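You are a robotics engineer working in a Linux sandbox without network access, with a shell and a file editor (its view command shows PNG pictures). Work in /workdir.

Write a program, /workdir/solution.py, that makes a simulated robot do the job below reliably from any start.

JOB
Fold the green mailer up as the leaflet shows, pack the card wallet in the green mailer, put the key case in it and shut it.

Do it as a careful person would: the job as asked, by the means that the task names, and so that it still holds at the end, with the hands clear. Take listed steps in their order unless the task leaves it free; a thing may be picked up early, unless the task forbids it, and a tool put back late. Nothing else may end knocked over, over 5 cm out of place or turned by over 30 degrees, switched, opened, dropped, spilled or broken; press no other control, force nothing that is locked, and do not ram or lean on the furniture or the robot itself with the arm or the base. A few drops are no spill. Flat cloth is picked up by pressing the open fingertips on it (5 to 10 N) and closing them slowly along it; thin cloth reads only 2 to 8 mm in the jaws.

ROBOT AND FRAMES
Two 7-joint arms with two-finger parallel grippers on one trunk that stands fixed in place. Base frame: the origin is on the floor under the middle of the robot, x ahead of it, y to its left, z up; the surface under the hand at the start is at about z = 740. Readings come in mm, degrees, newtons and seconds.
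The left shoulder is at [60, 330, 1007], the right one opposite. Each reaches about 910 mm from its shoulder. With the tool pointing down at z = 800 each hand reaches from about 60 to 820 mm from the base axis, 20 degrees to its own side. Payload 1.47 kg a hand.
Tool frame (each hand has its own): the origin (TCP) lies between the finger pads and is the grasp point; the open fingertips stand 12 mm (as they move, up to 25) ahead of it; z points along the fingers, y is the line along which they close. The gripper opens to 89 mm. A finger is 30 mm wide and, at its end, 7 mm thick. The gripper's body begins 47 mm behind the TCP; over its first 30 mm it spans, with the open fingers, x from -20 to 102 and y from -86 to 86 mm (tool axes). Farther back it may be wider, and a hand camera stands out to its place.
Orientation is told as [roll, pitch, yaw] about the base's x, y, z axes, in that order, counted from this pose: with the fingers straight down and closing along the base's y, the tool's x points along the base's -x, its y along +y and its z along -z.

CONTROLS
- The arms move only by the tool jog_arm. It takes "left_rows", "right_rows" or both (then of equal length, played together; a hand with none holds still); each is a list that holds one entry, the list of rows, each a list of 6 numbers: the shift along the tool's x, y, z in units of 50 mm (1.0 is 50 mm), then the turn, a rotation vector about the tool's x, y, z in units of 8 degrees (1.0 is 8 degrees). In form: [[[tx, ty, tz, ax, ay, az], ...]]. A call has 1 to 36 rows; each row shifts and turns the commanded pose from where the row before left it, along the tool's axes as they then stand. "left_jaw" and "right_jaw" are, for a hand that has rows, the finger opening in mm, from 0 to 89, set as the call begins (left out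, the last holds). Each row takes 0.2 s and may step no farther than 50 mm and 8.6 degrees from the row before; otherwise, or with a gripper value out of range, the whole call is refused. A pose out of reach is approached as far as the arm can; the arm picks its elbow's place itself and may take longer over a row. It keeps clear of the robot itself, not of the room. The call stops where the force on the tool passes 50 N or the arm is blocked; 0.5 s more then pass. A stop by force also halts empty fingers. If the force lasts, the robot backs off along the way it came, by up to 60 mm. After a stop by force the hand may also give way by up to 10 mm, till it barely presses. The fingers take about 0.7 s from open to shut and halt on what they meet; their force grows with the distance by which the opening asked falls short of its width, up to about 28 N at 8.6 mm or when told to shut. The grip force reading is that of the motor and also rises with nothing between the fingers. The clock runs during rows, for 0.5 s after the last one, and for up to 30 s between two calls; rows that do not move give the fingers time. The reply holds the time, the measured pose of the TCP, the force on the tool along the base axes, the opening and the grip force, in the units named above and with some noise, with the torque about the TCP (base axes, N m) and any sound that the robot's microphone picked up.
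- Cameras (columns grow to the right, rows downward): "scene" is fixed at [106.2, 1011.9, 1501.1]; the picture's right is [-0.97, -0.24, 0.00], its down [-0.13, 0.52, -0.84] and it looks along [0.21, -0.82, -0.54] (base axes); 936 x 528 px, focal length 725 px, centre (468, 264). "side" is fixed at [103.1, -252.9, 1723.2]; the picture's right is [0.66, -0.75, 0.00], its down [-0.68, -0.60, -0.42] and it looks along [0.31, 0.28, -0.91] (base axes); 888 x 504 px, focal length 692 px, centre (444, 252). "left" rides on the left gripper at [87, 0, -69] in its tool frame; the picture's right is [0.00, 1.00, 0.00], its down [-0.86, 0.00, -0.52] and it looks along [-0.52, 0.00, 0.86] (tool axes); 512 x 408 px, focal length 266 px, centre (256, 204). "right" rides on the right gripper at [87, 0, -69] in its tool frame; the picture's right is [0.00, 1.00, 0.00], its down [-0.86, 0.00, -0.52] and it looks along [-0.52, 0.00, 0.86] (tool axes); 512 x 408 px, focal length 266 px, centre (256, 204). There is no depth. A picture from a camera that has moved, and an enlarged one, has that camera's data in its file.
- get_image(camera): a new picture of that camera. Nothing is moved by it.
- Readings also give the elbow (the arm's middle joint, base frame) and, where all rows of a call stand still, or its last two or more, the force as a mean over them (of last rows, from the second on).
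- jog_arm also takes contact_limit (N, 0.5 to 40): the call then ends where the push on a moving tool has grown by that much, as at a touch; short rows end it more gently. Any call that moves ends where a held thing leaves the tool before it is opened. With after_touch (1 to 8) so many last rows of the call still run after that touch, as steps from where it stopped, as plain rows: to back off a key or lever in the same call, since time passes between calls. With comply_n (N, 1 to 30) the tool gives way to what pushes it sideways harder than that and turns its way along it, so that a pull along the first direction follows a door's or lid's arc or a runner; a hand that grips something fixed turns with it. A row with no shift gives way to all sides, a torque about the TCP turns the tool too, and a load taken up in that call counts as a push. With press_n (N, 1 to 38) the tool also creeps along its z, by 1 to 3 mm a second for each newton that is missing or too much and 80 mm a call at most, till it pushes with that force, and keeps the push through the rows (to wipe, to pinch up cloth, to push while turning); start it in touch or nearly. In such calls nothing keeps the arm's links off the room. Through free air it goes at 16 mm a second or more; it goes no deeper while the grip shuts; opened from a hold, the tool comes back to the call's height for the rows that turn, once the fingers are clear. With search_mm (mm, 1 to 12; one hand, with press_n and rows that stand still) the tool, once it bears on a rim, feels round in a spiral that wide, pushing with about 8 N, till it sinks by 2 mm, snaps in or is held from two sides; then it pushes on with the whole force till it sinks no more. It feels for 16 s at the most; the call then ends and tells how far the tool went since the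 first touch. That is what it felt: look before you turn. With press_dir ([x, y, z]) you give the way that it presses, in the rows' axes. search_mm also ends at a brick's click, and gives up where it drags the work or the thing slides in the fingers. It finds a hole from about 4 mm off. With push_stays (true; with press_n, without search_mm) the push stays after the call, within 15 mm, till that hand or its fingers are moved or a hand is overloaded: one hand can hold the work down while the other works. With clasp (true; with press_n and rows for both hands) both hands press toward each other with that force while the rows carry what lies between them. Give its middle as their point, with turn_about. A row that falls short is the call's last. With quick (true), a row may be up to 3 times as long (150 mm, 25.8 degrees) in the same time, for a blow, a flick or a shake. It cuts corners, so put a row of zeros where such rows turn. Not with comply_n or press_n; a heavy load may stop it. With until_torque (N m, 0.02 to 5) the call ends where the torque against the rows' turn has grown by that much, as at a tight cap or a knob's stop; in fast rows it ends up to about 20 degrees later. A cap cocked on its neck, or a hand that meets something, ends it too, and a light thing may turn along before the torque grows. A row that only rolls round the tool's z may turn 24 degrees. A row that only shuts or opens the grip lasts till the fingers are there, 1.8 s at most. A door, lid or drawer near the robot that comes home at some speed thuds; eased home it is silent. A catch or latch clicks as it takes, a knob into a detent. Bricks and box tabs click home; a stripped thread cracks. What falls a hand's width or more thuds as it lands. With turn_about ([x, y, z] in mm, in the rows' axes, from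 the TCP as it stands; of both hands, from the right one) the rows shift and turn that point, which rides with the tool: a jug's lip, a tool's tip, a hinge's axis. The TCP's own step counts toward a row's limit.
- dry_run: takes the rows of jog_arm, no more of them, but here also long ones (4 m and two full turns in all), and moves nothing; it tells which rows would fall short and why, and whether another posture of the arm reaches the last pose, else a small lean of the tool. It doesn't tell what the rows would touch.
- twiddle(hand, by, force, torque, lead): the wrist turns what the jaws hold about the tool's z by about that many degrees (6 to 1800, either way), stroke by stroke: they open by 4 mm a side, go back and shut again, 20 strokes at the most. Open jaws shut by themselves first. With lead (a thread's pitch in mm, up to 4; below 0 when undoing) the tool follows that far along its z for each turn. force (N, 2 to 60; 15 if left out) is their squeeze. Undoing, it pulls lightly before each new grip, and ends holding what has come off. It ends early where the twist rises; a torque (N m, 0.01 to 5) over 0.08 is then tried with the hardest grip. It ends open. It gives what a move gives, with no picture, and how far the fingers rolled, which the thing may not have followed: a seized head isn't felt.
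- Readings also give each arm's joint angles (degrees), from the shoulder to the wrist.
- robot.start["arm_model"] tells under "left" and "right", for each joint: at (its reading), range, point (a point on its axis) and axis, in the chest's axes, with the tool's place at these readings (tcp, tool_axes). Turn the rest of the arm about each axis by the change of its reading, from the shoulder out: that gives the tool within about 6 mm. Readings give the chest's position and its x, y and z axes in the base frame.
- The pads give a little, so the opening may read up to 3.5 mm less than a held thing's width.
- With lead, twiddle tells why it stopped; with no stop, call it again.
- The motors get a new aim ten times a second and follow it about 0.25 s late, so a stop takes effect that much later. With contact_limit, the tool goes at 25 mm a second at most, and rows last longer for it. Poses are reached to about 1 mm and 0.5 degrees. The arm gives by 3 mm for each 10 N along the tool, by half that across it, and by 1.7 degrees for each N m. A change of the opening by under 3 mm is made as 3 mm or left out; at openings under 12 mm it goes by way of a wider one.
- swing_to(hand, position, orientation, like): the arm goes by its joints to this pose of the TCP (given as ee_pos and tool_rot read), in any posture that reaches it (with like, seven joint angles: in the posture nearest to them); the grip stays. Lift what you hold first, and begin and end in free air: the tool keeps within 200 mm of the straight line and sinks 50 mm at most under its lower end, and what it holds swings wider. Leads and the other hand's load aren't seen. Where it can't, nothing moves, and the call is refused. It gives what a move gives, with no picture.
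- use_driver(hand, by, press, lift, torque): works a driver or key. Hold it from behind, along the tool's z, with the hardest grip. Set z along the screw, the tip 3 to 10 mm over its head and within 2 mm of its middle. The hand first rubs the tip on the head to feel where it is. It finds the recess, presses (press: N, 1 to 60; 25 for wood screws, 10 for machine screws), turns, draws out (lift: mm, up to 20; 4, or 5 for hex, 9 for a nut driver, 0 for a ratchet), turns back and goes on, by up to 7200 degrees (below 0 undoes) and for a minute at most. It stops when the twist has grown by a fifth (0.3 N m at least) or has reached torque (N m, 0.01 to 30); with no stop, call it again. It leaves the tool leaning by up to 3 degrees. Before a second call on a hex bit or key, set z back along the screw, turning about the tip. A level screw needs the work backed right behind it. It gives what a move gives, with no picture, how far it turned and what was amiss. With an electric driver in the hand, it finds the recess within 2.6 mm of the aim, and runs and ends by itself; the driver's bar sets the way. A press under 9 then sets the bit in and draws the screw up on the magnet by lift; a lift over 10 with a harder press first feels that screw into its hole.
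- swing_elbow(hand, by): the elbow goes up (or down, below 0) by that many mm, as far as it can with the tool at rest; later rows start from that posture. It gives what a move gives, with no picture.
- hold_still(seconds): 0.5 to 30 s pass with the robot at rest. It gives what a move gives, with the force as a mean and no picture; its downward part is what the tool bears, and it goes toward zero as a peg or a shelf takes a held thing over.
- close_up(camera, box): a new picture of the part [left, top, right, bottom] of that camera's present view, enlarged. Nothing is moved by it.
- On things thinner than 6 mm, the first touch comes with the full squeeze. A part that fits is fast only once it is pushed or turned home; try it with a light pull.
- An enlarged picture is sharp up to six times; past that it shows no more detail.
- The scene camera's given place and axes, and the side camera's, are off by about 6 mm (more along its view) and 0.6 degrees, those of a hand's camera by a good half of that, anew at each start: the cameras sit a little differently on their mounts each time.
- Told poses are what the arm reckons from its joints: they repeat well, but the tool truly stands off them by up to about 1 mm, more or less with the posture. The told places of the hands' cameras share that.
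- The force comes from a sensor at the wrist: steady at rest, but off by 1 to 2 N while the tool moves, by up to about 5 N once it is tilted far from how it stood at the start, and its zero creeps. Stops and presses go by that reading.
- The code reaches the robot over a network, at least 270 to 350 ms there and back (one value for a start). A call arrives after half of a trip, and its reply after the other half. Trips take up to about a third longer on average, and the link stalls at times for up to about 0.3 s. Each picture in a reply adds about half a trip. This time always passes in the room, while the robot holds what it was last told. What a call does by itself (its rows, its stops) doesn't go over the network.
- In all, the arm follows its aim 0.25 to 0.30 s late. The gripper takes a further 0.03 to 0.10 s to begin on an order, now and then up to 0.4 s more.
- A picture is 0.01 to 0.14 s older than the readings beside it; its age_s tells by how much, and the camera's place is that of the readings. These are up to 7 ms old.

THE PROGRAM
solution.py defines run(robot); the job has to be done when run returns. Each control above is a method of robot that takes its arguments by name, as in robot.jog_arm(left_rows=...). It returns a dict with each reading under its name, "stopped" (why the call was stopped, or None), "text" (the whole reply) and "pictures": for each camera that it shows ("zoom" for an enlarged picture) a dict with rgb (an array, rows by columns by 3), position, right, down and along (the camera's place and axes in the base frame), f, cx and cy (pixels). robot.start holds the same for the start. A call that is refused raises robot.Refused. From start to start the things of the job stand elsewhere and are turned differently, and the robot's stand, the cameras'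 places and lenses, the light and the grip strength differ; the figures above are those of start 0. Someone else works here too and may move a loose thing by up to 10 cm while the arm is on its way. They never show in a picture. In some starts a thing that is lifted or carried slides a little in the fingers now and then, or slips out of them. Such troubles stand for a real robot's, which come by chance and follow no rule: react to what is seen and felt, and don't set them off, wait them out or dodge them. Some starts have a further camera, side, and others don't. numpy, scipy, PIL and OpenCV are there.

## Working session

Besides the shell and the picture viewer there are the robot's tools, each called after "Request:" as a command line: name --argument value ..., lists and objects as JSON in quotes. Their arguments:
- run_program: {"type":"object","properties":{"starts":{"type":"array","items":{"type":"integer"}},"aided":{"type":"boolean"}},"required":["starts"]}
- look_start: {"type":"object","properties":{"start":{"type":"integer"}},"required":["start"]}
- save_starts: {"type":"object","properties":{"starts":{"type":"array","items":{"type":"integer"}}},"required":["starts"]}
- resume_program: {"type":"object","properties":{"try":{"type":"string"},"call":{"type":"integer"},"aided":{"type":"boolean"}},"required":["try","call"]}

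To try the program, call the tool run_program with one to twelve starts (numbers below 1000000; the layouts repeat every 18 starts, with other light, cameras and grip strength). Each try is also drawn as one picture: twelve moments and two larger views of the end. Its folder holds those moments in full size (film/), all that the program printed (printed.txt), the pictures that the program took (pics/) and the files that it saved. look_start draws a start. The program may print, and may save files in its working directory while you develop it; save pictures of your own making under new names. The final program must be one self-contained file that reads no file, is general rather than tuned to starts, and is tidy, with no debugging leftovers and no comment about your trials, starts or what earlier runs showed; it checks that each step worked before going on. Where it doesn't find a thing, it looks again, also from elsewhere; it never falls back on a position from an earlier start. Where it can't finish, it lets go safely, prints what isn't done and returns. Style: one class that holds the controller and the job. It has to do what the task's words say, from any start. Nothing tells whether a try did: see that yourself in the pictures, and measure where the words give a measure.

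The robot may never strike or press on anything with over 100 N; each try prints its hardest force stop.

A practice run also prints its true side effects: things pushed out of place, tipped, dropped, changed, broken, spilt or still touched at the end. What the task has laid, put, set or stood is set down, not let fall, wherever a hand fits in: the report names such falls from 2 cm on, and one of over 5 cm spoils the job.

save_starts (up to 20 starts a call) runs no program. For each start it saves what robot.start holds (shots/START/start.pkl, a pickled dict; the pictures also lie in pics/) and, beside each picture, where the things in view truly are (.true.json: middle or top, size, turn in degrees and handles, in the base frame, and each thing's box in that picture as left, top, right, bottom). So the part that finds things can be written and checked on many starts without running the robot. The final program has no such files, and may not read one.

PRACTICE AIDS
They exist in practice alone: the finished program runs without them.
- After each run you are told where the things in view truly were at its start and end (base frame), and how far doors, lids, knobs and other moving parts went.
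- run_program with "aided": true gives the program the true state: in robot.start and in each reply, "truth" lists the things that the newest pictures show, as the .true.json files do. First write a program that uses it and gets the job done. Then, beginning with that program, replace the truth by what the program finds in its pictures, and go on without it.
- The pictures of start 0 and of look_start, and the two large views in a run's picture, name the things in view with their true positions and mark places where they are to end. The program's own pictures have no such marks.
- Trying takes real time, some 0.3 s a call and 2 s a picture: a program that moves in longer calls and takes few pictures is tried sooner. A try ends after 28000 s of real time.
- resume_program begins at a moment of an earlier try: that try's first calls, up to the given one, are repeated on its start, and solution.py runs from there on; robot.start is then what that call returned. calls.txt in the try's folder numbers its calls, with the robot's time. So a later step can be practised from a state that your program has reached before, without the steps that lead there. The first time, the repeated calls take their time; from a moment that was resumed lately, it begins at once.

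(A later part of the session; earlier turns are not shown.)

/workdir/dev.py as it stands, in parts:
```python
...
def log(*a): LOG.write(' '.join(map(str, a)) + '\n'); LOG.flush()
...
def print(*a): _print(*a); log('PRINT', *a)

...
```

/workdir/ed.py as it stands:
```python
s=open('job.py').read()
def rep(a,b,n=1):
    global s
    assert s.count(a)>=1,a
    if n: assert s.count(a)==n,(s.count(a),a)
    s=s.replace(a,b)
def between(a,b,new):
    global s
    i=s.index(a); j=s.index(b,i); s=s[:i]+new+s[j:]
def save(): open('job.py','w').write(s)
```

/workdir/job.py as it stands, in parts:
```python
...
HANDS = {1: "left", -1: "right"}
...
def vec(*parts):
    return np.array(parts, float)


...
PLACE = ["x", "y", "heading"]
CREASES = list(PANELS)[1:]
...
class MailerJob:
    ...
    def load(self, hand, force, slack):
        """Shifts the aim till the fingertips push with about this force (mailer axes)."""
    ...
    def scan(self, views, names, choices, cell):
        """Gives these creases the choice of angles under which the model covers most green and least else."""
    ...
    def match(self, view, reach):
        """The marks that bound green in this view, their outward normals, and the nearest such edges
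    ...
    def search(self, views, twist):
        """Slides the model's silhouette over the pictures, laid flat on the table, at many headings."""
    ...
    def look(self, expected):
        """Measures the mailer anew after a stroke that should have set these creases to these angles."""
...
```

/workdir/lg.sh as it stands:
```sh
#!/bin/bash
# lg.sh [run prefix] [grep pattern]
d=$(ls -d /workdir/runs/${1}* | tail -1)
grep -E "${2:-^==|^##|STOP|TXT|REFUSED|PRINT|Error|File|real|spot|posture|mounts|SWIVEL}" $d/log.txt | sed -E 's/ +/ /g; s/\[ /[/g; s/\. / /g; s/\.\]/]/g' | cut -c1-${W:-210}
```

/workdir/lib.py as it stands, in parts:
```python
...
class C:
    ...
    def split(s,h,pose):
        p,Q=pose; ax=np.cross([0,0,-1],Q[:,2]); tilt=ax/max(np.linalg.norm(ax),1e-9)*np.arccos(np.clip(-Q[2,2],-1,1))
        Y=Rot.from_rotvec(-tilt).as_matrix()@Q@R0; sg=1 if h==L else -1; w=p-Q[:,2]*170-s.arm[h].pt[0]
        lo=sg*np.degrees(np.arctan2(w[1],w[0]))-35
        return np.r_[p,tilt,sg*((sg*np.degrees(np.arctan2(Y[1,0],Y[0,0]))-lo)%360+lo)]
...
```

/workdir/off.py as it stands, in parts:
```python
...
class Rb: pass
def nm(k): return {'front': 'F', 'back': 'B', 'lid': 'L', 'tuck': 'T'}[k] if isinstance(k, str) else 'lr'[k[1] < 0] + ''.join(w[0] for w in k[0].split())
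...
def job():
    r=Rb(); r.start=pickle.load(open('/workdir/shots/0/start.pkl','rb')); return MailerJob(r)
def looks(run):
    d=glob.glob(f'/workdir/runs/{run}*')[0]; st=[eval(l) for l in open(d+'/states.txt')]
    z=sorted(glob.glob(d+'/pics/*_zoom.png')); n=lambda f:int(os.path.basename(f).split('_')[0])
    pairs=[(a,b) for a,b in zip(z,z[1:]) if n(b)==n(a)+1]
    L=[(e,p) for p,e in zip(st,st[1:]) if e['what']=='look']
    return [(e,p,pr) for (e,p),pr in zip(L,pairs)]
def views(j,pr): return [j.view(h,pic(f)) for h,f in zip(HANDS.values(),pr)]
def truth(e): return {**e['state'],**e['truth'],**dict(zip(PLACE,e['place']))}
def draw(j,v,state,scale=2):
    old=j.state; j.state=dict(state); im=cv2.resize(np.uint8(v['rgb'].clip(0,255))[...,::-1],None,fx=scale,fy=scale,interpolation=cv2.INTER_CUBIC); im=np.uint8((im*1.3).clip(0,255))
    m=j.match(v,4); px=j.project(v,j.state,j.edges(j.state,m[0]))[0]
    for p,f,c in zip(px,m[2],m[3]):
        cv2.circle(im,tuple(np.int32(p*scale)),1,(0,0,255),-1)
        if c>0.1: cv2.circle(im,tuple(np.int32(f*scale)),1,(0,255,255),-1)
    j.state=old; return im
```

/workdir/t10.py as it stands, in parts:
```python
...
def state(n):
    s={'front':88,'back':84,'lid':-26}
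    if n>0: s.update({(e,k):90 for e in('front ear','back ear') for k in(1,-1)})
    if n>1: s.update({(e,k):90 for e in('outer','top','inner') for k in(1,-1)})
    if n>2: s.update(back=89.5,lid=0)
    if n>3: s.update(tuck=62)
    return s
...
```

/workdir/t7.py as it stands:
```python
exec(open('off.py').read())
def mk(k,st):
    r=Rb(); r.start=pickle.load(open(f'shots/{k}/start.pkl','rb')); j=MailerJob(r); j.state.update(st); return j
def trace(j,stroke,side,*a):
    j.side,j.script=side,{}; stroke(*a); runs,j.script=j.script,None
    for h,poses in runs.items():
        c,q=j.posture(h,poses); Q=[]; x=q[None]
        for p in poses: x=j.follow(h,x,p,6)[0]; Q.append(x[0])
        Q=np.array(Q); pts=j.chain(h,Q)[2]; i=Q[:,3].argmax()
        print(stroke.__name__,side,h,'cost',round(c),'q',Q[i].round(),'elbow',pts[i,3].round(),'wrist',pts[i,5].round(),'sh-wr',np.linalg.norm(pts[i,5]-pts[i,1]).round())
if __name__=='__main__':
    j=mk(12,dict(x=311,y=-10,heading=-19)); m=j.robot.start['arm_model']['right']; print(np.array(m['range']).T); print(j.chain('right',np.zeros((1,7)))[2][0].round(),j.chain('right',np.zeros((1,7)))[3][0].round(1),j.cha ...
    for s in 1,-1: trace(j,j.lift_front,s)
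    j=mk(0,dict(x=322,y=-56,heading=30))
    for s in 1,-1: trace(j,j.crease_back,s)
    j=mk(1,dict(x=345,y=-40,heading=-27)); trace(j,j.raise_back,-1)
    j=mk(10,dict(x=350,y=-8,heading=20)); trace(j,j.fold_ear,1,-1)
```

```bash
cd /workdir && W=200 ./lg.sh 057_start25 '^==|^##' | sed -n 8,40p; ls runs/057_start25/pics | sed -n 1,80p | tr '\n' ' '; cat t14.py; cat t15.py
```

```text
== look @70: [436.1 -0.9 21.8] err[-0.9 -0.9 0.8] F88 L-3/-0 lfe-12 rfe-14 share0.78
## lift_lid ([1, -1],)
== look @89: [434.8 -1.8 21.6] err[-1.2 -0.8 0.6] F88 L9/11 lfe-12 rfe-14 share0.78
## raise_back ([1, -1],)
== look @108: [434.8 -2.5 21.6] err[-1.2 -0.5 0.6] F87 B32 L21 lfe-12 rfe-14 share0.81
## sweep_back ([1, -1],)
== look @125: [434.4 -3 21.5] err[-1.6 0 0.5] F88 B69 L23 lfe-12 rfe-14 share0.78
## crease_back ([1, -1],)
== look @146: [432.9 -3.9 21.3] err[-2.1 0.1 0.3] F88 B83 L-27 lfe-12 lbe-15 rfe-14 rbe-16/-14 share0.77
## stroke ([1], [90, -90], (90, -90))
== glance @158: [432.6 -3.2 21.3] err[-2.4 0.8 0.3] F88 B83 L-27 lfe-12 lbe-15 rfe-14 rbe-16/-14 share0.95
== look @168: [432.8 -4 21.3] err[-2.2 -0 0.3] F88 B83 L-26 lfe-12 lbe-15 rfe-14 rbe-16/-14 share0.84
## slide ({1: 'left', -1: 'right'}, [(np.float64(452.834721057839), np.float64(-4.014342397992281), np.float64(1.3320853842284244))], (90, -90))
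== look @183: [451.9 -4 2.2] err[-1.1 0 0.2] F88 B81 L-28 lfe-12 lbe-15 rfe-14 rbe-16/-14 share0.75
## fold_ear ([1], [-1])
== look @200: [450.7 -5 2.2] err[-1.3 0 0.2] F80 B80 L-28 lfe10/92 lbe-15 rfe-14 rbe-16/-13 share0.79
## fold_ear ([1], [-1])
== look @217: [449.2 -6 2.1] err[-1.8 -0 0.1] F78 B80 L-28 lfe23/92 lbe-15 rfe-14 rbe-16/-13 share0.77
## fold_ear ([1], [-1])
== look @234: [447.4 -7.4 2 ] err[-1.6 -0.4 0 ] F78 B80 L-28 lfe26/93 lbe-15 rfe-14 rbe-16/-13 share0.77
## fold_ear ([1], [-1])
== look @251: [446.1 -8.7 2.1] err[-1.9 0.3 0.1] F77 B80 L-28 lfe93 lbe-15 rfe-14 rbe-16/-13 share0.81
## fold_ear ([1], [1])
== look @268: [444.5 -9.9 2 ] err[-1.5 0.1 0 ] F77 B75 L-29 lfe93 lbe86 rfe-14 rbe-16/-13 share0.83
## fold_ear ([-1], [-1])
== look @285: [443.6 -8.6 2 ] err[-1.4 0.4 -0 ] F79 B75 L-29 lfe93 lbe86 rfe91 rbe-16/-13 share0.81
## fold_ear ([-1], [1])
== look @302: [441.9 -7.3 2 ] err[-2.1 -0.3 0 ] F79 B75 L-33 lfe93 lbe86 rfe91 rbe88 share0.83
## roll_side ([-1],)
== look @333: [443.2 -6.8 2.4] err[-1.8 0.2 0.4] F87/89 B86/84 L-35/-33 lfe93/90 lbe86 rfe91/90 rbe88/90 ro88/90 rt68/76 ri68/103 share0.71
## click_side ([-1],)
== look @344: [442.2 -7.1 2.2] err[-1.8 0.9 0.2] F87/89 B86/88 L-31/-33 lfe93/90 lbe86 rfe91/90 rbe88/89 ro88/90 rt90 ri90 share0.73
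## roll_side ([1],)
000_left.json 000_left.png 000_right.json 000_right.png 000_scene.json 000_scene.png 000_side.json 000_side.png 006_left.json 006_left.png 007_right.json 007_right.png 013_left.json 013_left.png 014_right.json 014_right.png 038_zoom.json 038_zoom.png 039_zoom.json 039_zoom.png 065_zoom.json 065_zoom.png 066_zoom.json 066_zoom.png 067_left.json 067_left.png 068_left.json 068_left.png 069_left.json 069_left.png 070_right.json 070_right.png 071_left.json 071_left.png 075_left.json 075_left.png 083_zoom.json 083_zoom.png 093_zoom.json 093_zoom.png 094_zoom.json 094_zoom.png 095_left.json 095_left.png 116_zoom.json 116_zoom.png 117_zoom.json 117_zoom.png 118_left.json 118_left.png 119_left.json 119_left.png 138_zoom.json 138_zoom.png 139_zoom.json 139_zoom.png 158_zoom.json 158_zoom.png 159_zoom.json 159_zoom.png 182_zoom.json 182_zoom.png 183_zoom.json 183_zoom.png 184_left.json 184_left.png 186_right.json 186_right.png 187_left.json 187_left.png 190_left.json 190_left.png 197_zoom.json 197_zoom.png 206_zoom.json 206_zoom.png 207_zoom.json 207_zoom.png 209_left.json 209_left.png exec(open('t7.py').read().split("def trace")[0])
np.set_printoptions(precision=0)
j=mk(0,{})
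rows=[]
for d in sorted(glob.glob('runs/057*')):
    bad={int(l.split()[0]) for l in open(d+'/log.txt') if "meet the robot" in l and l[0].isdigit()}
    for l in open(d+'/joints.txt'):
        n,h,q,p=eval(l); tcp,fr,pts,lv=j.chain(h,np.array([q])); pts=pts[0]
        rows.append((np.linalg.norm(pts[5]-pts[1]),d[-2:],n,h,vec(*q),n in bad,tcp[0]-(0,0,740),np.linalg.svd(lv[0],compute_uv=False)[-1],np.linalg.norm((pts[6]-pts[1])[:2])))
rows.sort(key=lambda r:r[0])
for r in rows[:32]: print(round(r[0]),*r[1:7],round(r[7],2),round(r[8]))
print([ (r[1],r[2],round(r[7],2)) for r in sorted(rows,key=lambda r:r[7])[:12]])
exec(open('off.py').read())
L=looks('057_start25'); j=job()
for e,p,pr in L: print(e['call'],[os.path.basename(f) for f in pr],end='; ')
```

```bash
cd /workdir && python3 t15.py; echo; cat > t16.py <<'E'
exec(open('off.py').read())
L=looks('057_start25'); j=job()
e,p,pr=[x for x in L if x[0]['call']==200][0]
V=views(j,pr)
ims=[draw(j,v,truth(e),2) for v in V]+[draw(j,v,e['state'],2) for v in V]
cv2.imwrite('pics/ear25.png',np.vstack([np.hstack(ims[:2]),np.hstack(ims[2:])]))
print(ims[0].shape)
E
python3 t16.py
```

```text
27 ['038_zoom.png', '039_zoom.png']; 46 ['065_zoom.png', '066_zoom.png']; 70 ['093_zoom.png', '094_zoom.png']; 89 ['116_zoom.png', '117_zoom.png']; 108 ['138_zoom.png', '139_zoom.png']; 125 ['158_zoom.png', '159_zoom.png']; 146 ['182_zoom.png', '183_zoom.png']; 168 ['206_zoom.png', '207_zoom.png']; 183 ['223_zoom.png', '224_zoom.png']; 200 ['242_zoom.png', '243_zoom.png']; 217 ['261_zoom.png', '262_zoom.png']; 234 ['280_zoom.png', '281_zoom.png']; 251 ['298_zoom.png', '299_zoom.png']; 268 ['316_zoom.png', '317_zoom.png']; 285 ['335_zoom.png', '336_zoom.png']; 302 ['353_zoom.png', '354_zoom.png']; 333 ['386_zoom.png', '387_zoom.png']; 344 ['397_zoom.png',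 '398_zoom.png']; 375 ['429_zoom.png', '430_zoom.png']; 386 ['441_zoom.png', '442_zoom.png']; 409 ['464_zoom.png', '465_zoom.png']; 433 ['489_zoom.png', '490_zoom.png']; 450 ['507_zoom.png', '508_zoom.png']; 469 ['527_zoom.png', '528_zoom.png']; 488 ['547_zoom.png', '548_zoom.png']; 509 ['569_zoom.png', '570_zoom.png']; 535 ['596_zoom.png', '597_zoom.png']; 
(816, 1024, 3)
```

View /workdir/pics/ear25.png

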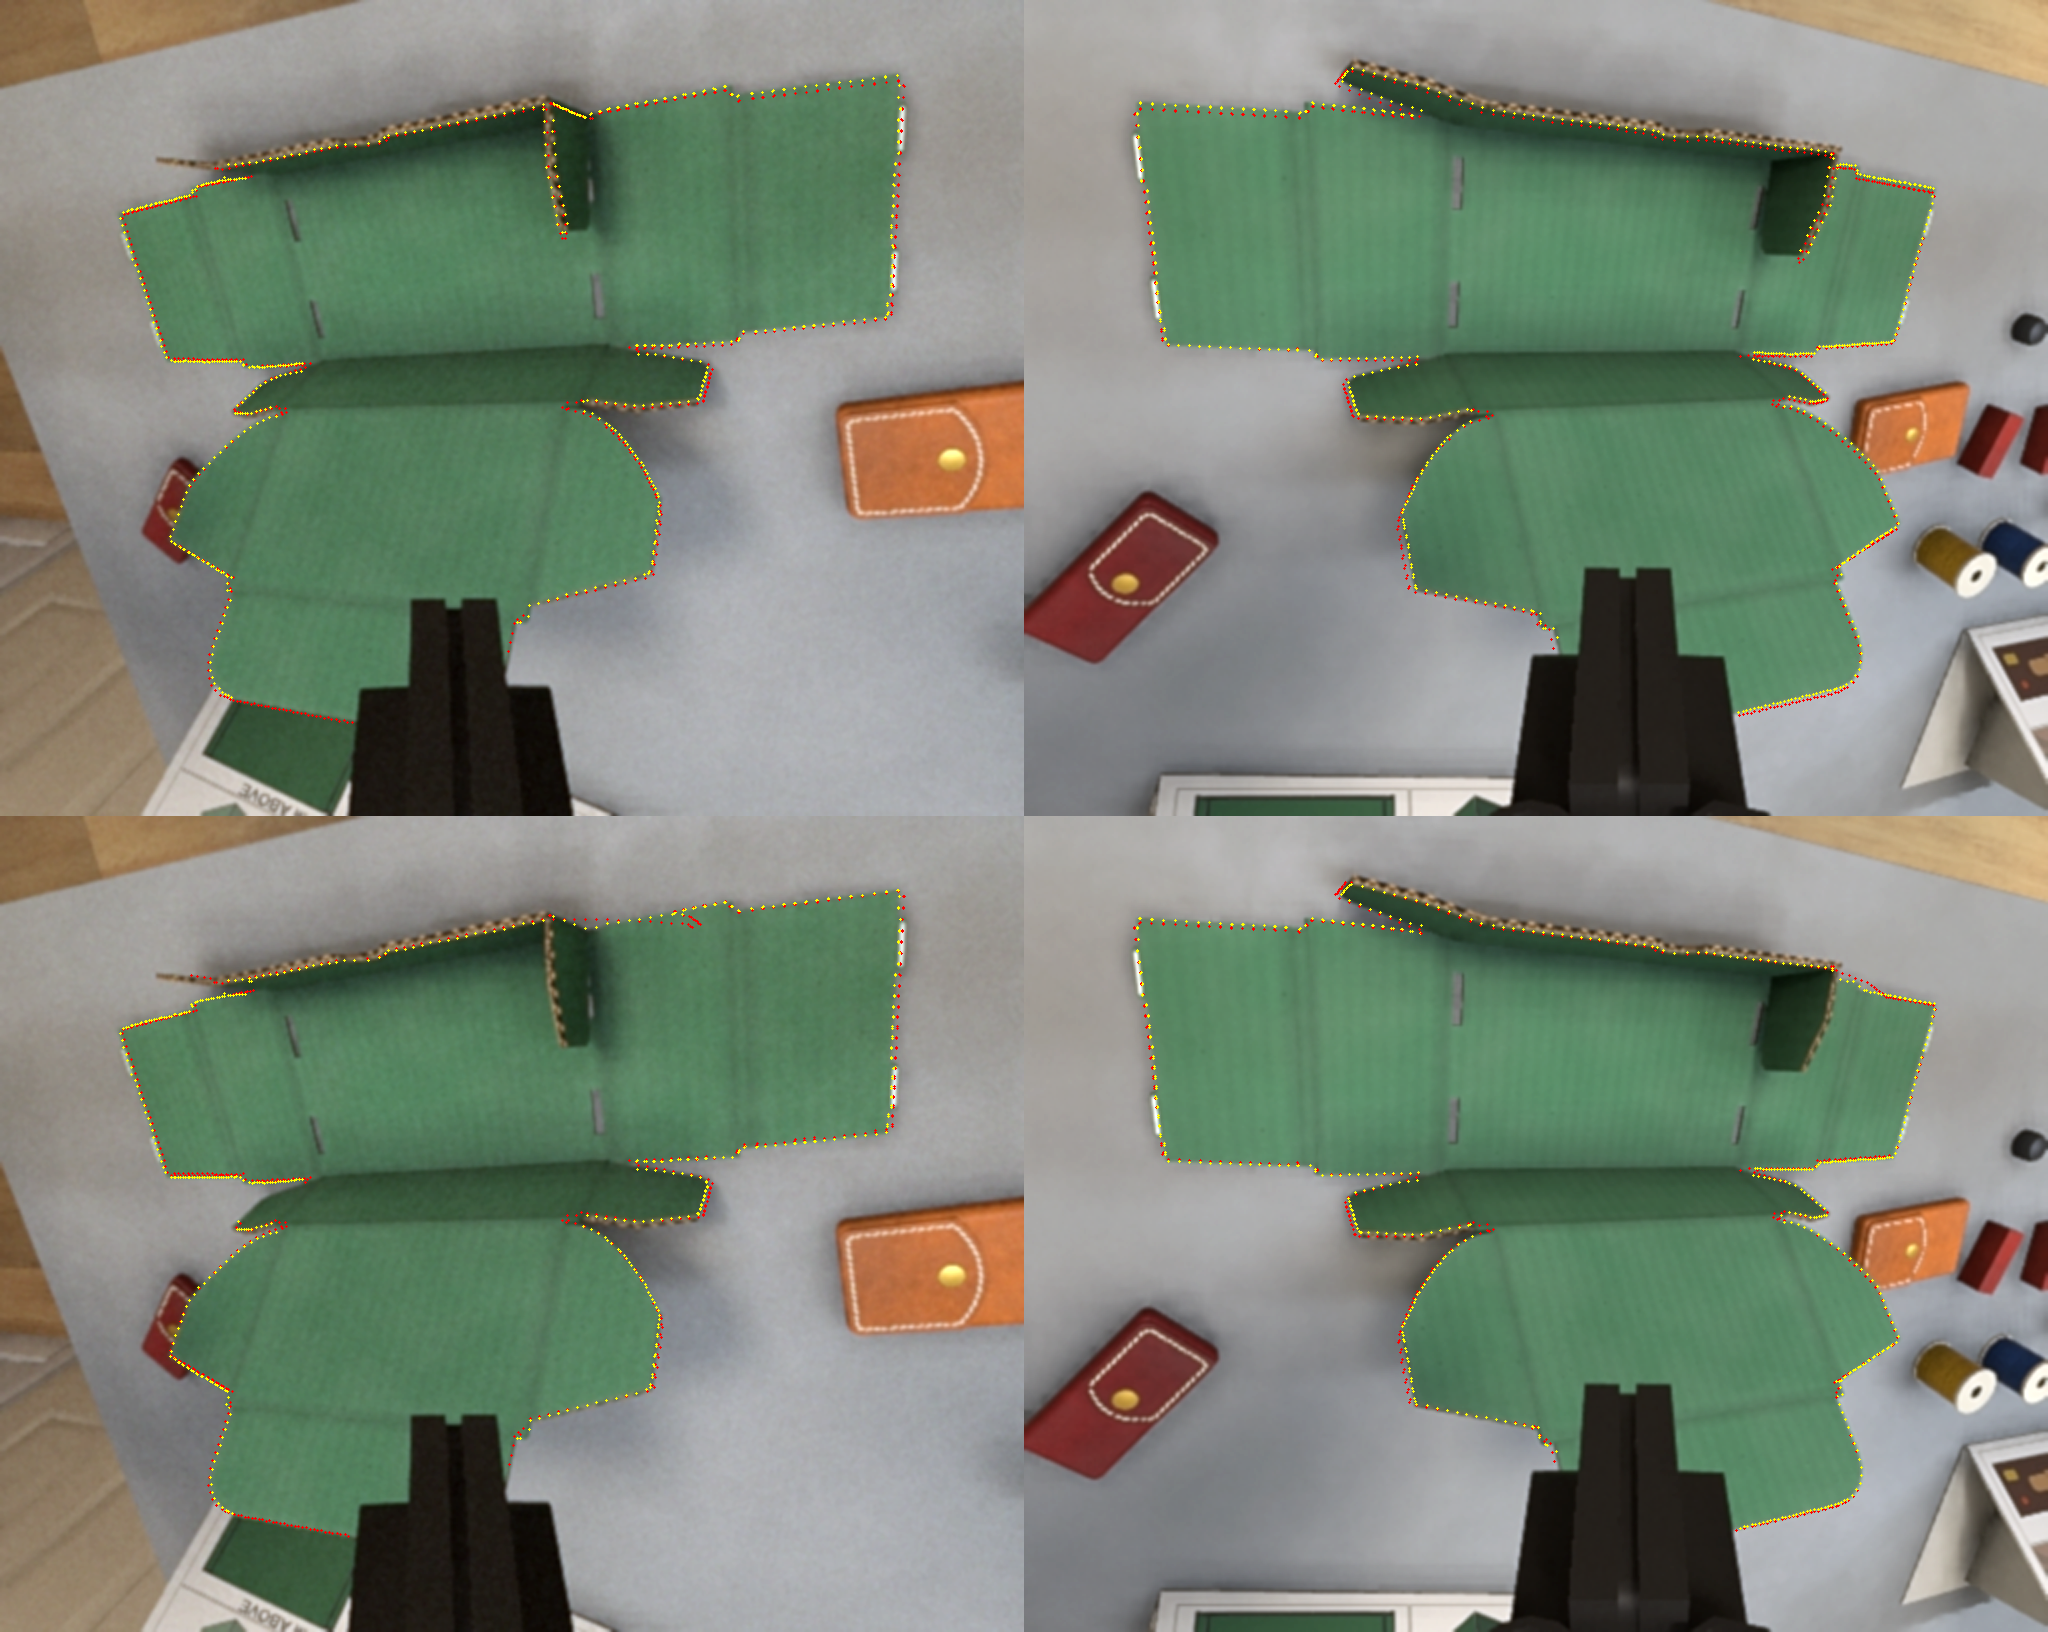

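```bash
cd /workdir && for f in t5.py t6.py t8.py t9.py t13.py; do echo "--- $f"; head -c 1500 $f; done; ls runs | tail -40 | tr '\n' ' '; cat mock.py
```

```text
--- t5.py
exec(open('mock.py').read().split("def one(")[0])
def trace(k,name,side,args=(),st={},hand=None,every=3):
    r=Rob(k); j=M(r,k); j.survey(); j.state.update(st); j.side=side; j.script={}
    getattr(j,name)(*args)
    for h in j.script: j.move(h,j.lifted(j.aim[h]))
    runs,j.script=j.script,None; h=hand or j.own; c,q=j.posture(h,runs[h]); print(k,name,side,'cost',round(c))
    q=q[None]
    for i,p in enumerate(runs[h]):
        q,m,e=j.follow(h,q,p,4)
        if i%every==0: print('  ',i,(p[0]+p[1][:,2]*24-j.origin)@j.axes,q[0],round(m[0]*200),e[0])
if __name__=='__main__':
    trace(17,'fold_ear',-1,(1,),every=5); trace(10,'fold_ear',1,(-1,),every=5); trace(0,'roll_side',1,every=9)
--- t6.py
exec(open('off.py').read())
j=job(); L=looks('050_start17'); print([(e['call'],os.path.basename(pr[0])) for e,p,pr in L])
ims=[]
for e,p,pr in L:
    if e['call'] in (364,466): ims.append(np.hstack([draw(j,v,truth(e),1.5) for v in views(j,pr)]))
cv2.imwrite('/tmp/a.png',np.vstack(ims))
--- t8.py
exec(open('t7.py').read().split("if __name__")[0])
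j=mk(0,{})
def sig(h,Q):
    tcp,fr,pts,ax=j.chain(h,np.array(Q,float)); L=np.concatenate([np.cross(ax,tcp[:,None]-pts)/200,ax],2)
    return np.linalg.svd(L,compute_uv=False)[:,-1].round(3), np.linalg.norm(pts[:,5]-pts[:,1],axis=1).round(), np.linalg.norm((pts[:,5]-pts[:,1])[:,:2],axis=1).round(),np.linalg.norm((pts[:,6]-pts[:,1])[:,:2],axis=1).round()
np.set_printoptions(precision=3)
print(sig('right',[[-5.9,-41.5,53.3,156.8,56.1,47.9,156],[-11.4,-25.2,66.7,159.4,65.1,28.4,148.9],[-21.2,-9.3,79,159.5,65.1,12.1,146.4],[-25.9,-4.4,83.3,160.1,61,7.3,148.6],[-31,0,87,161,51,3,155],[-36.1,-18,94.9,157.1,80.1,19.2,135.6],[-38.8,-10.4,97.6,158.2,74,12.1,139],[-51,30.1,80.8,156.9,-79.8,19.1,-107.9],[-56.3,71.8,85.1,156.4,-98,57.5,-106.7]]))
print(sig('right',[[57.6,-7,13.6,152.1,3.2,35,-92.8],[56.6,2.7,13.7,153.1,-1.1,24.5,-90],[66.6,-16.9,-38.2,124.1,-11.1,69.6,-146.5],[24,21,14,131,41,41,21],[8,27,28,123,4,56,3],[29,11,14,148,20,15,115],[-109,63,102,171,-71,25,-93]]))
print(sig('left',[[55,-8,9,164,3,25,-138],[-102,52,101,177,-70,22,-89],[11.4,36.2,35.0,111.3,4.8,56.3,22.1],[10,60,0,60,0,60,0],[10,70,0,30,0,80,0]]))
--- t9.py
exec(open('off.py').read())
L=json.load(open('layouts.json'))
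S=0.42; W,H=int(900*S),int(620*S); M=np.full((H*5,W*4,3),255,np.uint8)
for k in range(18):
    im=np.full((H,W,3),255,np.uint8); P=lambda p:np.int32(np.c_[(480-p[:,1])*S,(760-p[:,0])*S])
    l=L[str(k)]; m=l['green mailer']; R=turn('z',m['yaw']+90)[:2,:2]; c=np.array(m['centre'][:2])
    for n,(_,_,_,o) in PANELS.items(): cv2.fillPoly(im,[P(np.array(o)@R.T+c)],(170,220,170))
    for n,t in l.items():
        if 'mailer' in n or 'size' not in t: continue
        q=np.array([(1,1),(1,-1),(-1,-1),(-1,1)])*np.array(t['size'][:2])/2@turn('z',t['yaw'])[:2,:2].T+t['centre'][:2]
        cv2.fillPoly(im,[P(q)],(0,120,255) if 'wallet' in n else (40,40,180) if 'key' in n else (120,120,120))
    cc=np.array([max(c[0],420),c[1].clip(-30,30)])
    cv2.polylines(im,[P(np.array([(55,216),(55,-216),(-55,-216),(-55,216)])+cc)],True,(200,0,0),1)
    cv2.line(im,*map(tuple,P(np.array([(160,400),(160,-400)]))),(0,0,0),1)
    cv2.putText(im,str(k),(5,20),0,0.7,(0,0,0),2); im[-1]=0; im[:,-1]=0
    M[k//4*H:k//4*H+H,k%4*W:k%4*W+W]=im
cv2.imwrite('/tmp/a.png',M)
--- t13.py
exec(open('off.py').read())
j=job(); j.state.update(x=434,y=-2,heading=21)
for f in sorted(glob.glob('runs/053_start7/pics/*_[lr]*.png'))[-26:]:
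    cam='left' if 'left' in f else 'right'; r=j.spot('card wallet',j.view(cam,pic(f)),3); print(os.path.basename(f),r and (r[0],round(float(r[1])%180)))
041_start13 042_start13 043_start13 044_start13 045_start13 046_start13 047_start0 047_start17 047_start2 048_start2 049_start0 049_start13 049_start17 049_start2 049_start5 050_start0 050_start17 050_start4 051_start0 051_start17 051_start18 052_start0 052_start18 053_start1 053_start10 053_start12 053_start14 053_start18 053_start4 053_start7 054_start6 055_start12 056_start18 057_start19 057_start20 057_start24 057_start25 057_start30 057_start33 057_start36 import pickle,json,sys,time,inspect
import numpy as np
from scipy.spatial import cKDTree
G={}; exec(open('chk.py').read(),G); gripper=G['gripper']
exec(open('job.py').read())
np.set_printoptions(precision=0,suppress=True,linewidth=200)
LAY=json.load(open('layouts.json'))
_C={}
def cloud(w):
    w=int(round(w/10)*10)
    if w not in _C: _C[w]=np.vstack(list(gripper(min(w,89)).values()))[::5]
    return _C[w]
class Refused(Exception): pass
class Rob:
    Refused=Refused
    def __init__(s,k):
        s.start=pickle.load(open(f'shots/{k}/start.pkl','rb')); s.r=dict(s.start); s.r.pop('pictures'); s.t=0; s.calls=0; s.reset()
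    def reset(s): s.w=dict(room=99,miss=0,hands=999,arms=999,thing=(999,''),cost=0,sing=0,fold=0,plate=0)
    def out(s,h):
        j=s.j; tcp,fr,pts,_=j.chain(h,np.array([s.r[h+'_joint angles']]))
        s.r[h+'_ee_pos']=s.cmd[h][0]; s.r[h+'_tool_rot']=Rotation.from_matrix(s.cmd[h][1]@DOWN).as_euler('xyz',degrees=True)
        s.pts[h]=np.vstack([np.linspace(pts[0,3],pts[0,5],8),np.linspace(pts[0,5],pts[0,6],3),np.linspace(pts[0,6],tcp[0]-130*fr[0,:,2],3)])
    def check(s):
        X={h:cloud(s.r[h+'_width'])@s.cmd[h][1].T+s.cmd[h][0] for h in s.cmd}
        if np.linalg.norm(s.cmd['left'][0]-s.cmd['right'][0])<330: s.w['hands']=min(s.w['hands'],cKDTree(X['left']).query(X['right'],distance_upper_bound=60)[0].min())
        s.w['arms']=min(s.w['arms'],np.linalg.norm(s.pts['left'][:,None]-s.pts['right'],axis=2).min())
        for n,t in s.things.items():
            if n==s.skip: continue
            for h in X:
                Y=np.abs((X[h]-t['centre'])@turn('z',t['yaw']))-np.array(t['size'])/2
                d=np.linalg.norm(Y.clip(0),axis=1).min()
                if d<s.w['thing'][0]: s.w['thing']=(d,n)
    def step(s,h):
        q,m=s.j.follow(h,np.array([s.r[h+'_joint angles']]),s.cmd[h],6); lo,hi=np.transpose(s.start['arm_model'][h]['range'])
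        s.r[h+'_joint angles']=q[0]; room=np.minimum(q[0]-lo,hi-q[0])
        if room.min()<s.w['room']: s.w['room']=room.min(); s.w['joint']=h[0]+str(room.argmin()+1)+'@'+str([f.lineno for f in inspect.stack(0) if f.filename=='<string>' and f.function not in('play','hold','perform','move','over','press','pin','pursue','work','bend','fold_tray','shut','pack','fold_back','shift','swing','<lambda>')][:1])
        s.w['miss']=max(s.w['miss'],m[0]*200); s.out(h); st=np.array(s.j.strain(h,q))[:,0]; s.w['sing']=max(s.w['sing'],st[0]); s.w['fold']=max(s.w['fold'],st[2]); s.w['plate']=max(s.w['plate'],st[4])
    def jog_arm(s,**k):
        s.calls+=1; hs=[h for h in s.cmd if h+'_rows' in k]; n=len(k[hs[0]+'_rows'][0]); assert 1<=n<=36 and all(len(k[h+'_rows'][0])==n for h in hs); s.t+=.2*n+.9
        for h in hs:
            if h+'_jaw' in k: assert 0<=k[h+'_jaw']<=89; s.r[h+'_width']=k[h+'_jaw']
        for i in range(n):
            moved=False
            for h in hs:
                row=np.array(k[h+'_rows'][0][i]); assert np.linalg.norm(row[:3])<=1.0001 and np.linalg.norm(row[3:])*8<=8.6,row
                if np.abs(row).max()<1e-9: continue
                p,Q=s.cmd[h]; s.cmd[h]=(p+Q@row[:3]*50,Q@spin(np.radians(row[3:]*8))); s.step(h); moved=True
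            if moved: s.check()
        return dict(s.r,text='heard: click',stopped=None)
    def swing_to(s,hand,position,orientation,like):
        s.calls+=1; s.t+=3; s.cmd[hand]=(np.array(position),turn('xyz',orientation)@DOWN); s.r[hand+'_joint angles']=like; s.step(hand); s.check()
        return dict(s.r)
    def hold_still(s,seconds): s.calls+=1; s.t+=seconds; return dict(s.r)
class M(MailerJob):
    def __init__(s,r,k):
        super().__init__(r); r.j=s; r.cmd=dict(s.aim); r.pts={}; [r.out(h) for h in r.cmd]; s.L=LAY[str(k)]; s.k=k
        r.things={n:dict(t) for n,t in s.L.items() if 'mailer' not in n and 'centre' in t and 'size' in t}; r.skip=None; s.out=[]
    def posture(s,h,p):
        c=super().posture(h,p); s.known[tuple(c[1])]=c[0]; return c
    known={}
    def swing(s,hand,pose,joints=None):
        super().swing(hand,pose,joints)
        if joints is not None: s.robot.w['cost']=max(s.robot.w['cost'],s.known.get(tuple(joints),0))
    def rep(s,what):
        w=s.robot.w; t=''
        if w['room']<3.5: t+=f" room{w['room']:.0f}({w['joint']})"
        if w['cost']>16: t+=f" cost{w['cost']:.0f}"
        for n,lim in (('sing',8),('fold',5),('plate',1)):
            if w[n]>lim: t+=f" {n}{w[n]:.0f}"
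        if what=='slide': t+=' ->'+str(vec(*[s.state[n] for n in PLACE]))
        if w['miss']>1: t+=f" miss{w['miss']:.0f}"
        if w['hands']<4: t+=f" hands{w['hands']:.0f}"
        if w['arms']<118: t+=f" arms{w['arms']:.0f}"
        if w['thing'][0]<4: t+=f" {w['thing'][1]}:{w['thing'][0]:.0f}"
        if t: s.out.append(f'{what}{s.side:+d}:{t}')
        s.robot.reset()
    def survey(s):
        m=s.L['green mailer']; s.state.update(x=m['centre'][0],y=m['centre'][1],heading=m['yaw']+90)
        for post in (230,0),(-70,180): s.take_posts(*post)
        s.rep('survey')
    def withdraw(s,b=0):
        s.robot.skip=None; w=dict(s.robot.w); super().withdraw(b); s.robot.w=w; s.rep(s.last)
    def perform(s,stroke,*a): s.last=stroke.__name__; super().perform(stroke,*a)
    def look(s,e):
        if not s.looking: s.take_posts()
        s.state.update(e); s.robot.t+=3; s.rep('look')
    def glance(s,*a): pass
    def snap(s,*a,**k): s.robot.calls+=1
    def spot(s,name,view,floor=0): t=s.robot.things[name]; return np.array(t['centre'],float),t['yaw']
    def carry(s,name,spot,heading):
        s.robot.skip=name; s.last='carry'; s.item=name; super().carry(name,spot,heading); t=s.robot.things[name]
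        t['centre']=s.origin+turn('z',s.state['heading'])@spot+8*UP; t['yaw']=s.state['heading']+heading
    def pinch(s,hand,what,a,b,jaw=0): s.grip(hand,jaw,5)
def one(k):
    r=Rob(k); j=M(r,k); t=time.time(); j.work()
    return f"{k} t{r.t:.0f} calls{r.calls} cpu{time.time()-t:.0f} | "+' | '.join(j.out)
if __name__=='__main__':
    from multiprocessing import Pool
    for o in Pool(2).imap(one,[int(a) for a in sys.argv[1:]] or range(18)): print(o,flush=True)
```

```bash
cd /workdir && cat > t17.py <<'E'
"""offline regression of look() on recorded looks: t17.py RUN..."""
exec(open('off.py').read())
import time
def exp(line,st):
    m=re.match(r'##\s+(\w+) \((.*)',line); n,a=m.groups(); nums=[int(x) for x in re.findall(r'\[(-?1)\]',a)]
    if n=='lift_front': return {'front':20}
    if n=='crease_front': return {"front": 87, ("front ear", 1): -12, ("front ear", -1): -12}
    if n=='lift_lid': return {"back": 1, "lid": 14}
    if n=='raise_back': return {"back": 30, "lid": 21}
    if n=='sweep_back': return {"back": 67, "lid": 24}
    if n=='crease_back': return {"back": 85, "lid": -28, ("back ear", 1): -13, ("back ear", -1): -13}
    if n in('slide','stroke'): return {'lid':st['lid']}
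    if n=='fold_ear': return {('back ear' if nums[1]>0 else 'front ear',nums[0]):90}
    if n=='roll_side': return {"front": 89.5, "back": 89.5, **{(k, nums[0]): 90 for k in ("outer", "top", "inner")}}
    if n=='click_side': return {}
    if n=='stand_lid': return {'lid':0}
    if n=='fold_wing': return {('wing',nums[0]):88,'lid':0}
    if n=='fold_tuck': return {"tuck": 62, "lid": -6}
    if n=='shut_lid': return {"lid": 91, "tuck": 89}
class J(MailerJob):
    def snap(s,h,zoom=False):
        if not zoom: raise RuntimeError('needs wide')
        return s.V[h]
    def fit(s,*a): s.share=super().fit(*a); return s.share
def one(run):
    r=Rb(); r.start=pickle.load(open('/workdir/shots/0/start.pkl','rb')); j=J(r); out=[]; tt=0
    strokes=[]; last=None
    for l in open(glob.glob(f'runs/{run}*')[0]+'/log.txt'):
        if l.startswith('##'): last=l
        if l.startswith('== look'): strokes.append(last)
    L=looks(run); errs=[]
    for (e,p,pr),l in zip(L,strokes):
        if e['place'] is None: continue
        j.state=dict(p['state']); j.looking=True; j.V=dict(zip(HANDS.values(),views(j,pr)))
        T=truth(e); E=exp(l,j.state); n=l.split()[1]
        for k in CREASES:                      # start from what was right before
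            if k in p['truth'] and abs(p['truth'][k]-j.state[k])>15 and k[0] not in('top','inner'): j.state[k]=p['truth'][k]
        if n=='click_side':
            for sd in HANDS:
                if j.state['outer',sd]>80: j.state['top',sd]=j.state['inner',sd]=90
        if n=='slide': j.state.update(zip(PLACE,e['place']))
        t=time.time()
        try: j.look(E); msg=''
        except RuntimeError as x: msg=str(x)
        tt+=time.time()-t
        bad=[f"{nm(k)}{j.state[k]:.0f}/{T[k]:.0f}" for k in set(E)|{'front','back','lid'} if k in e['truth'] and abs(j.state[k]-T[k])>5 and k[0] not in('top','inner')]
        d=vec(*[j.state[k]-T[k] for k in PLACE]); errs.append(j.share)
        if bad or msg or np.abs(d).max()>3.5: out.append(f"  @{e['call']} {n} {' '.join(bad)} {msg} {d} sh{j.share:.2f}")
    return f"{run} n{len(errs)} {tt/max(1,len(errs)):.1f}s minshare {min(errs):.2f}\n"+'\n'.join(out)
if __name__=='__main__':
    from multiprocessing import Pool
    cv2.setNumThreads(1)
    for o in Pool(2).imap(one,sys.argv[1:]): print(o,flush=True)
E
export OMP_NUM_THREADS=1 OPENBLAS_NUM_THREADS=1; time python3 t17.py 057_start19 057_start20 057_start24 057_start25 057_start30 057_start33 057_start36 053_start10 053_start14 053_start4 053_start7
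```

```text
057_start19 n19 0.7s minshare 0.46
  @238 roll_side L-44/-39  [0.8 0.8 0.2] sh0.51
  @281 roll_side  needs wide [ 3.1  1.1 -1. ] sh0.50
  @292 click_side  needs wide [ 1.6  0.8 -0.8] sh0.46
  @312 stroke  needs wide [ 1.9  0.9 -0.8] sh0.47
  @326 stroke  needs wide [ 3.1  0.8 -0.9] sh0.47
  @341 stroke  needs wide [ 2.4  1.1 -0.9] sh0.46
  @357 stroke  needs wide [ 3.2  1.  -1. ] sh0.46
057_start20 n25 0.7s minshare 0.62

057_start24 n27 0.6s minshare 0.57
  @63 crease_front rfe-4/-15  [-0.6 -0.9  0.1] sh0.74
  @360 roll_side B90/84 L-39/-34  [ 3.3 -0.7 -0.4] sh0.57
057_start25 n27 0.7s minshare 0.55

057_start30 n22 0.7s minshare 0.56

057_start33 n22 0.8s minshare 0.58
  @354 stand_lid   [ 4.5 -0.9  0.6] sh0.58
  @373 fold_wing   [ 4.1 -0.2  1.2] sh0.60
057_start36 n22 0.8s minshare 0.56
  @236 roll_side L-44/-37  [ 1.5  0.1 -0. ] sh0.65
053_start10 n10 1.1s minshare 0.80

053_start14 n21 0.9s minshare 0.56
  @221 roll_side L-43/-37  [-0.  -0.6 -1.4] sh0.59
053_start4 n20 1.1s minshare 0.08
  @250 roll_side  needs wide [-51.4  35.6 -31.7] sh0.08
053_start7 n11 0.9s minshare 0.80

real	1m58.787s
user	3m2.964s
sys	0m1.366s
```

```bash
cd /workdir && W=230 ./lg.sh 057_start19 '^==|^##|PRINT' | tail -24; cat > t16.py <<'E'
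exec(open('off.py').read())
L=looks(sys.argv[1]); j=job()
e,p,pr=[x for x in L if x[0]['call']==int(sys.argv[2])][0]
V=views(j,pr)
ims=[draw(j,v,e['state'],2) for v in V]
cv2.imwrite('/tmp/a.png',np.hstack(ims))
E
python3 t16.py 057_start19 292
```

```text
== look @238: [414.9 -5.1 0.3] err[0.9 0.9 0.3] F90 B90/86 L-44/-39 lfe92/90 lbe90 lw0/-19 rfe92/90 rbe87/90 rw0/-10 ro89 rt90/80 ri90/100 share0.50
## click_side ([-1],)
== look @249: [414.5 -5.7 0 ] err[0.5 1.3 0 ] F90 B90/88 L-42/-39 lfe92/90 lbe90 lw0/-19 rfe92/90 rbe87/90 rw0/-10 ro89 rt90/92 ri90/87 share0.51
## roll_side ([1],)
== look @281: [418.8 -5.1 -1.3] err[3.8 0.9 -1.3] F90 B90/88 L-39 lfe92/90 lbe90 lw0/-19 lo89 lt90/79 li90/100 rfe92/90 rbe87/89 rw0/-10 ro89 rt90 ri90/88 share0.52
## click_side ([1],)
== look @292: [418.7 -5.2 -1.1] err[3.7 0.8 -1.1] F90 B90 L-37 lfe92/90 lbe90 lw0/-19 lo89 lt90/88 li90 rfe92/90 rbe87/90 rw0/-10 ro89 rt90 ri90/88 share0.50
## stroke ([-1], [90, -90], (90, -90))
PRINT while trying to pack the card wallet: out of reach
PRINT on the way up: out of reach
== look @312: [418.7 -5 -1.1] err[3.7 1 -1.1] F90 B90 L-37/-38 lfe92/90 lbe90 lw0/-19 lo89 lt90/88 li90 rfe92/90 rbe87/90 rw0/-10 ro89 rt90 ri90/88 share0.57
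## stroke ([-1], [90, -90], (90, -90))
PRINT while trying to pack the card wallet: out of reach
PRINT on the way up: out of reach
== look @326: [418.4 -5.2 -1.1] err[3.4 0.8 -1.1] F90 B90 L-37 lfe92/90 lbe90 lw0/-19 lo89 lt90/88 li90 rfe92/90 rbe87/90 rw0/-10 ro89 rt90 ri90/88 share0.51
## stroke ([-1], [90, -90], (90, -90))
PRINT while trying to pack the card wallet: out of reach
PRINT on the way up: out of reach
== look @341: [418.7 -4.9 -1.1] err[3.7 1.1 -1.1] F90 B90 L-36/-38 lfe92/90 lbe90 lw0/-19 lo89 lt90/88 li90 rfe92/90 rbe87/90 rw0/-10 ro89 rt90 ri90/88 share0.57
## stroke ([-1], [90, -90], (90, -90))
PRINT while trying to pack the card wallet: out of reach
PRINT on the way up: out of reach
== look @357: [418.6 -5 -1.1] err[3.6 1 -1.1] F90 B90 L-37/-38 lfe92/90 lbe90 lw0/-19 lo89 lt90/88 li90 rfe92/90 rbe87/90 rw0/-10 ro89 rt90 ri90/88 share0.59
PRINT could not pack the card wallet; not done: packing the card wallet and the key case, shutting the mailer
```

View /tmp/a.png

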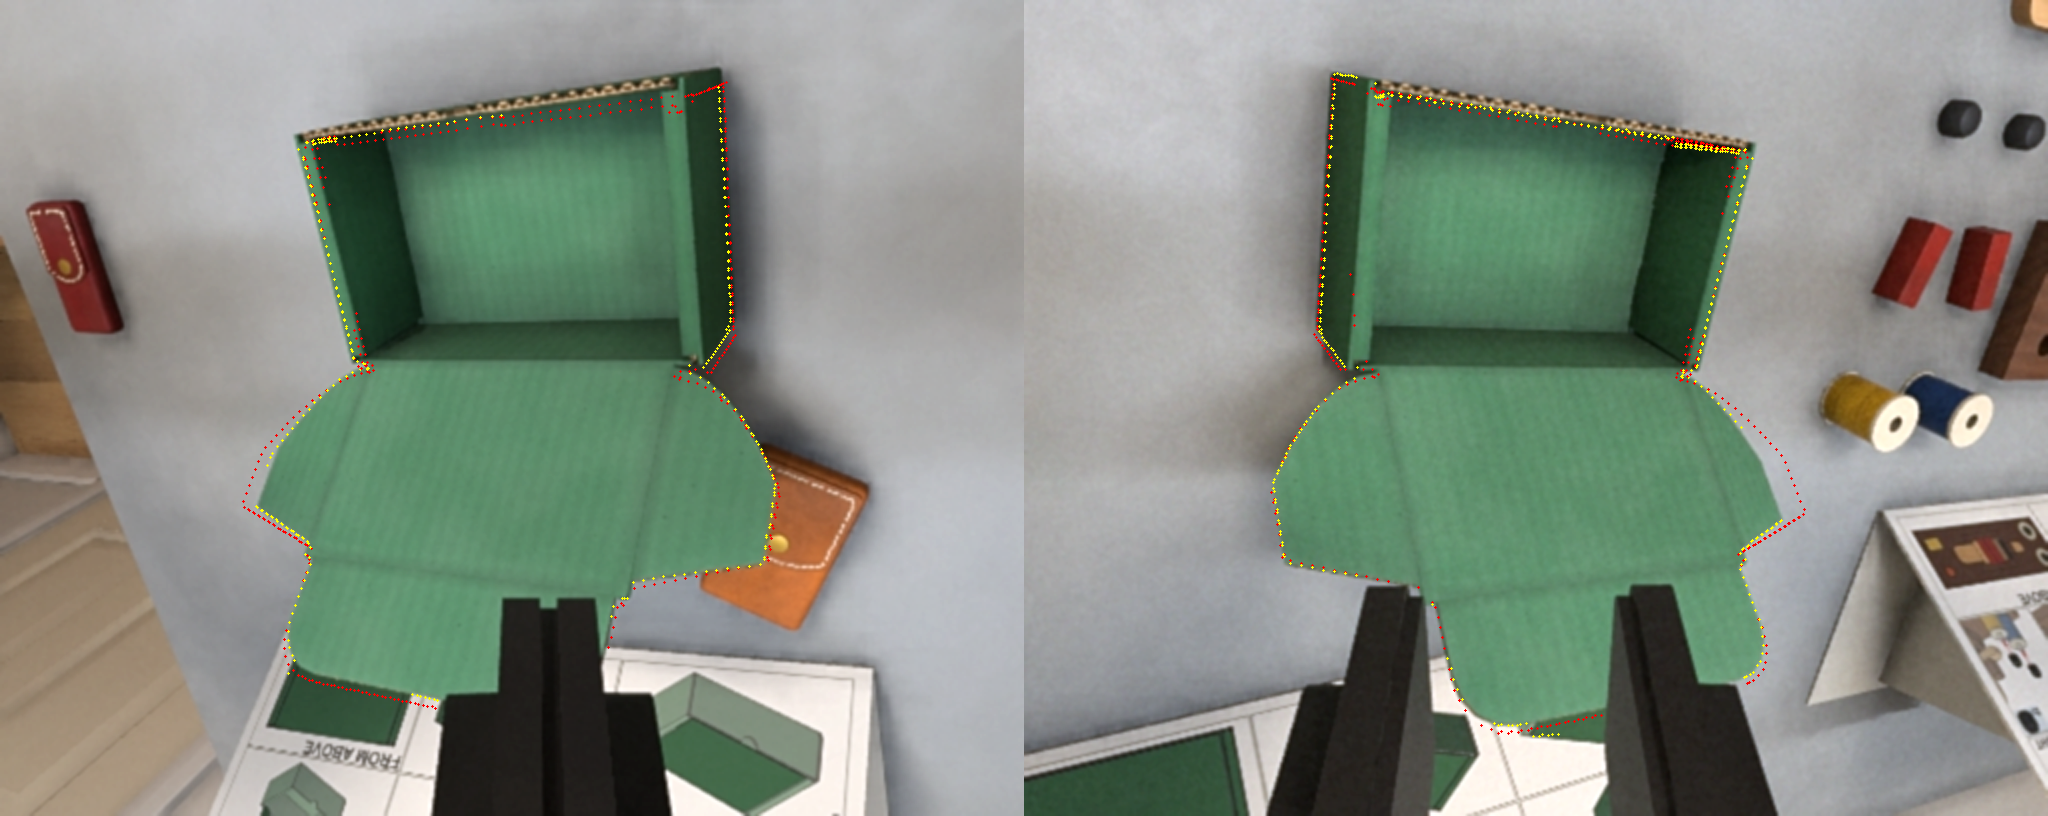

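```bash
cd /workdir && cat > e1.py <<'E'
exec(open('ed.py').read())
between("        loose = [name for name in {*plain","        raise RuntimeError(\"the mailer was not recognised\")",'''        loose = [name for name in dict.fromkeys([*plain, "front", "back", "lid", ("wing", 1), ("wing", -1)])
                 if name not in rigid]
        for zoom in True, False, False:
            views = [self.snap(hand, zoom) for hand in HANDS.values()]
            if not zoom:
                self.search(views, 45)
                self.search(views, 15)
            self.scan(views, list(expected), np.linspace(angles, before, 5), 6)
            self.fit(views, PLACE, (16, 10, 6, 4))
            for name in plain:
                self.scan(views, [name], np.minimum(self.state[name] + np.arange(-21, 22, 3)[:, None], 91), 3)
            self.fit(views, PLACE + loose, (8, 6, 4))
            for name, first in zip(expected, before):       # small flaps show only once their walls are placed
                if name in plain and name not in CREASES[:3]:
                    self.scan(views, [name], np.r_[self.state[name], np.arange(first - 12, 94, 3)][:, None], 2)
            if self.fit(views, PLACE + loose, (6, 4, 3, 2.5)) > 0.45:
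                return
''')
save()
E
python3 e1.py; export OMP_NUM_THREADS=1 OPENBLAS_NUM_THREADS=1; time python3 t17.py 057_start19 057_start20 057_start24 057_start25 057_start30 057_start33 057_start36 053_start10 053_start14 053_start18 053_start7 053_start1 053_start12 050_start17
```

```text
057_start19 n19 2.1s minshare 0.48

057_start20 n25 1.9s minshare 0.63

057_start24 n27 1.5s minshare 0.54
  @360 roll_side B90/84 L-39/-34  [ 2.6 -0.4 -0.7] sh0.59
057_start25 n27 1.5s minshare 0.56

057_start30 n22 1.6s minshare 0.60

057_start33 n22 1.6s minshare 0.56
  @354 stand_lid   [ 4.4 -0.9  0.9] sh0.66
  @373 fold_wing   [ 3.7 -0.3  1.5] sh0.65
057_start36 n22 1.7s minshare 0.68
  @236 roll_side L-43/-37  [ 1.2 -0.  -0.1] sh0.70
053_start10 n10 2.4s minshare 0.80

053_start14 n21 1.7s minshare 0.56

053_start18 n9 3.6s minshare 0.83

053_start7 n11 1.5s minshare 0.80

053_start1 n4 0.6s minshare 0.84

053_start12 n4 0.6s minshare 0.84

050_start17 n28 1.6s minshare 0.08
  @281 click_side L-27/-34  [0.6 1.4 0.7] sh0.74
  @310 roll_side L-40/-34 needs wide [-9.5  0.5 27.3] sh0.08
  @364 stroke   [ 5.6  0.4 -0.1] sh0.55
  @381 stand_lid F84/89  [ 4.3  0.4 -0.3] sh0.57
real	4m19.024s
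user	7m26.577s
sys	0m0.858s
```

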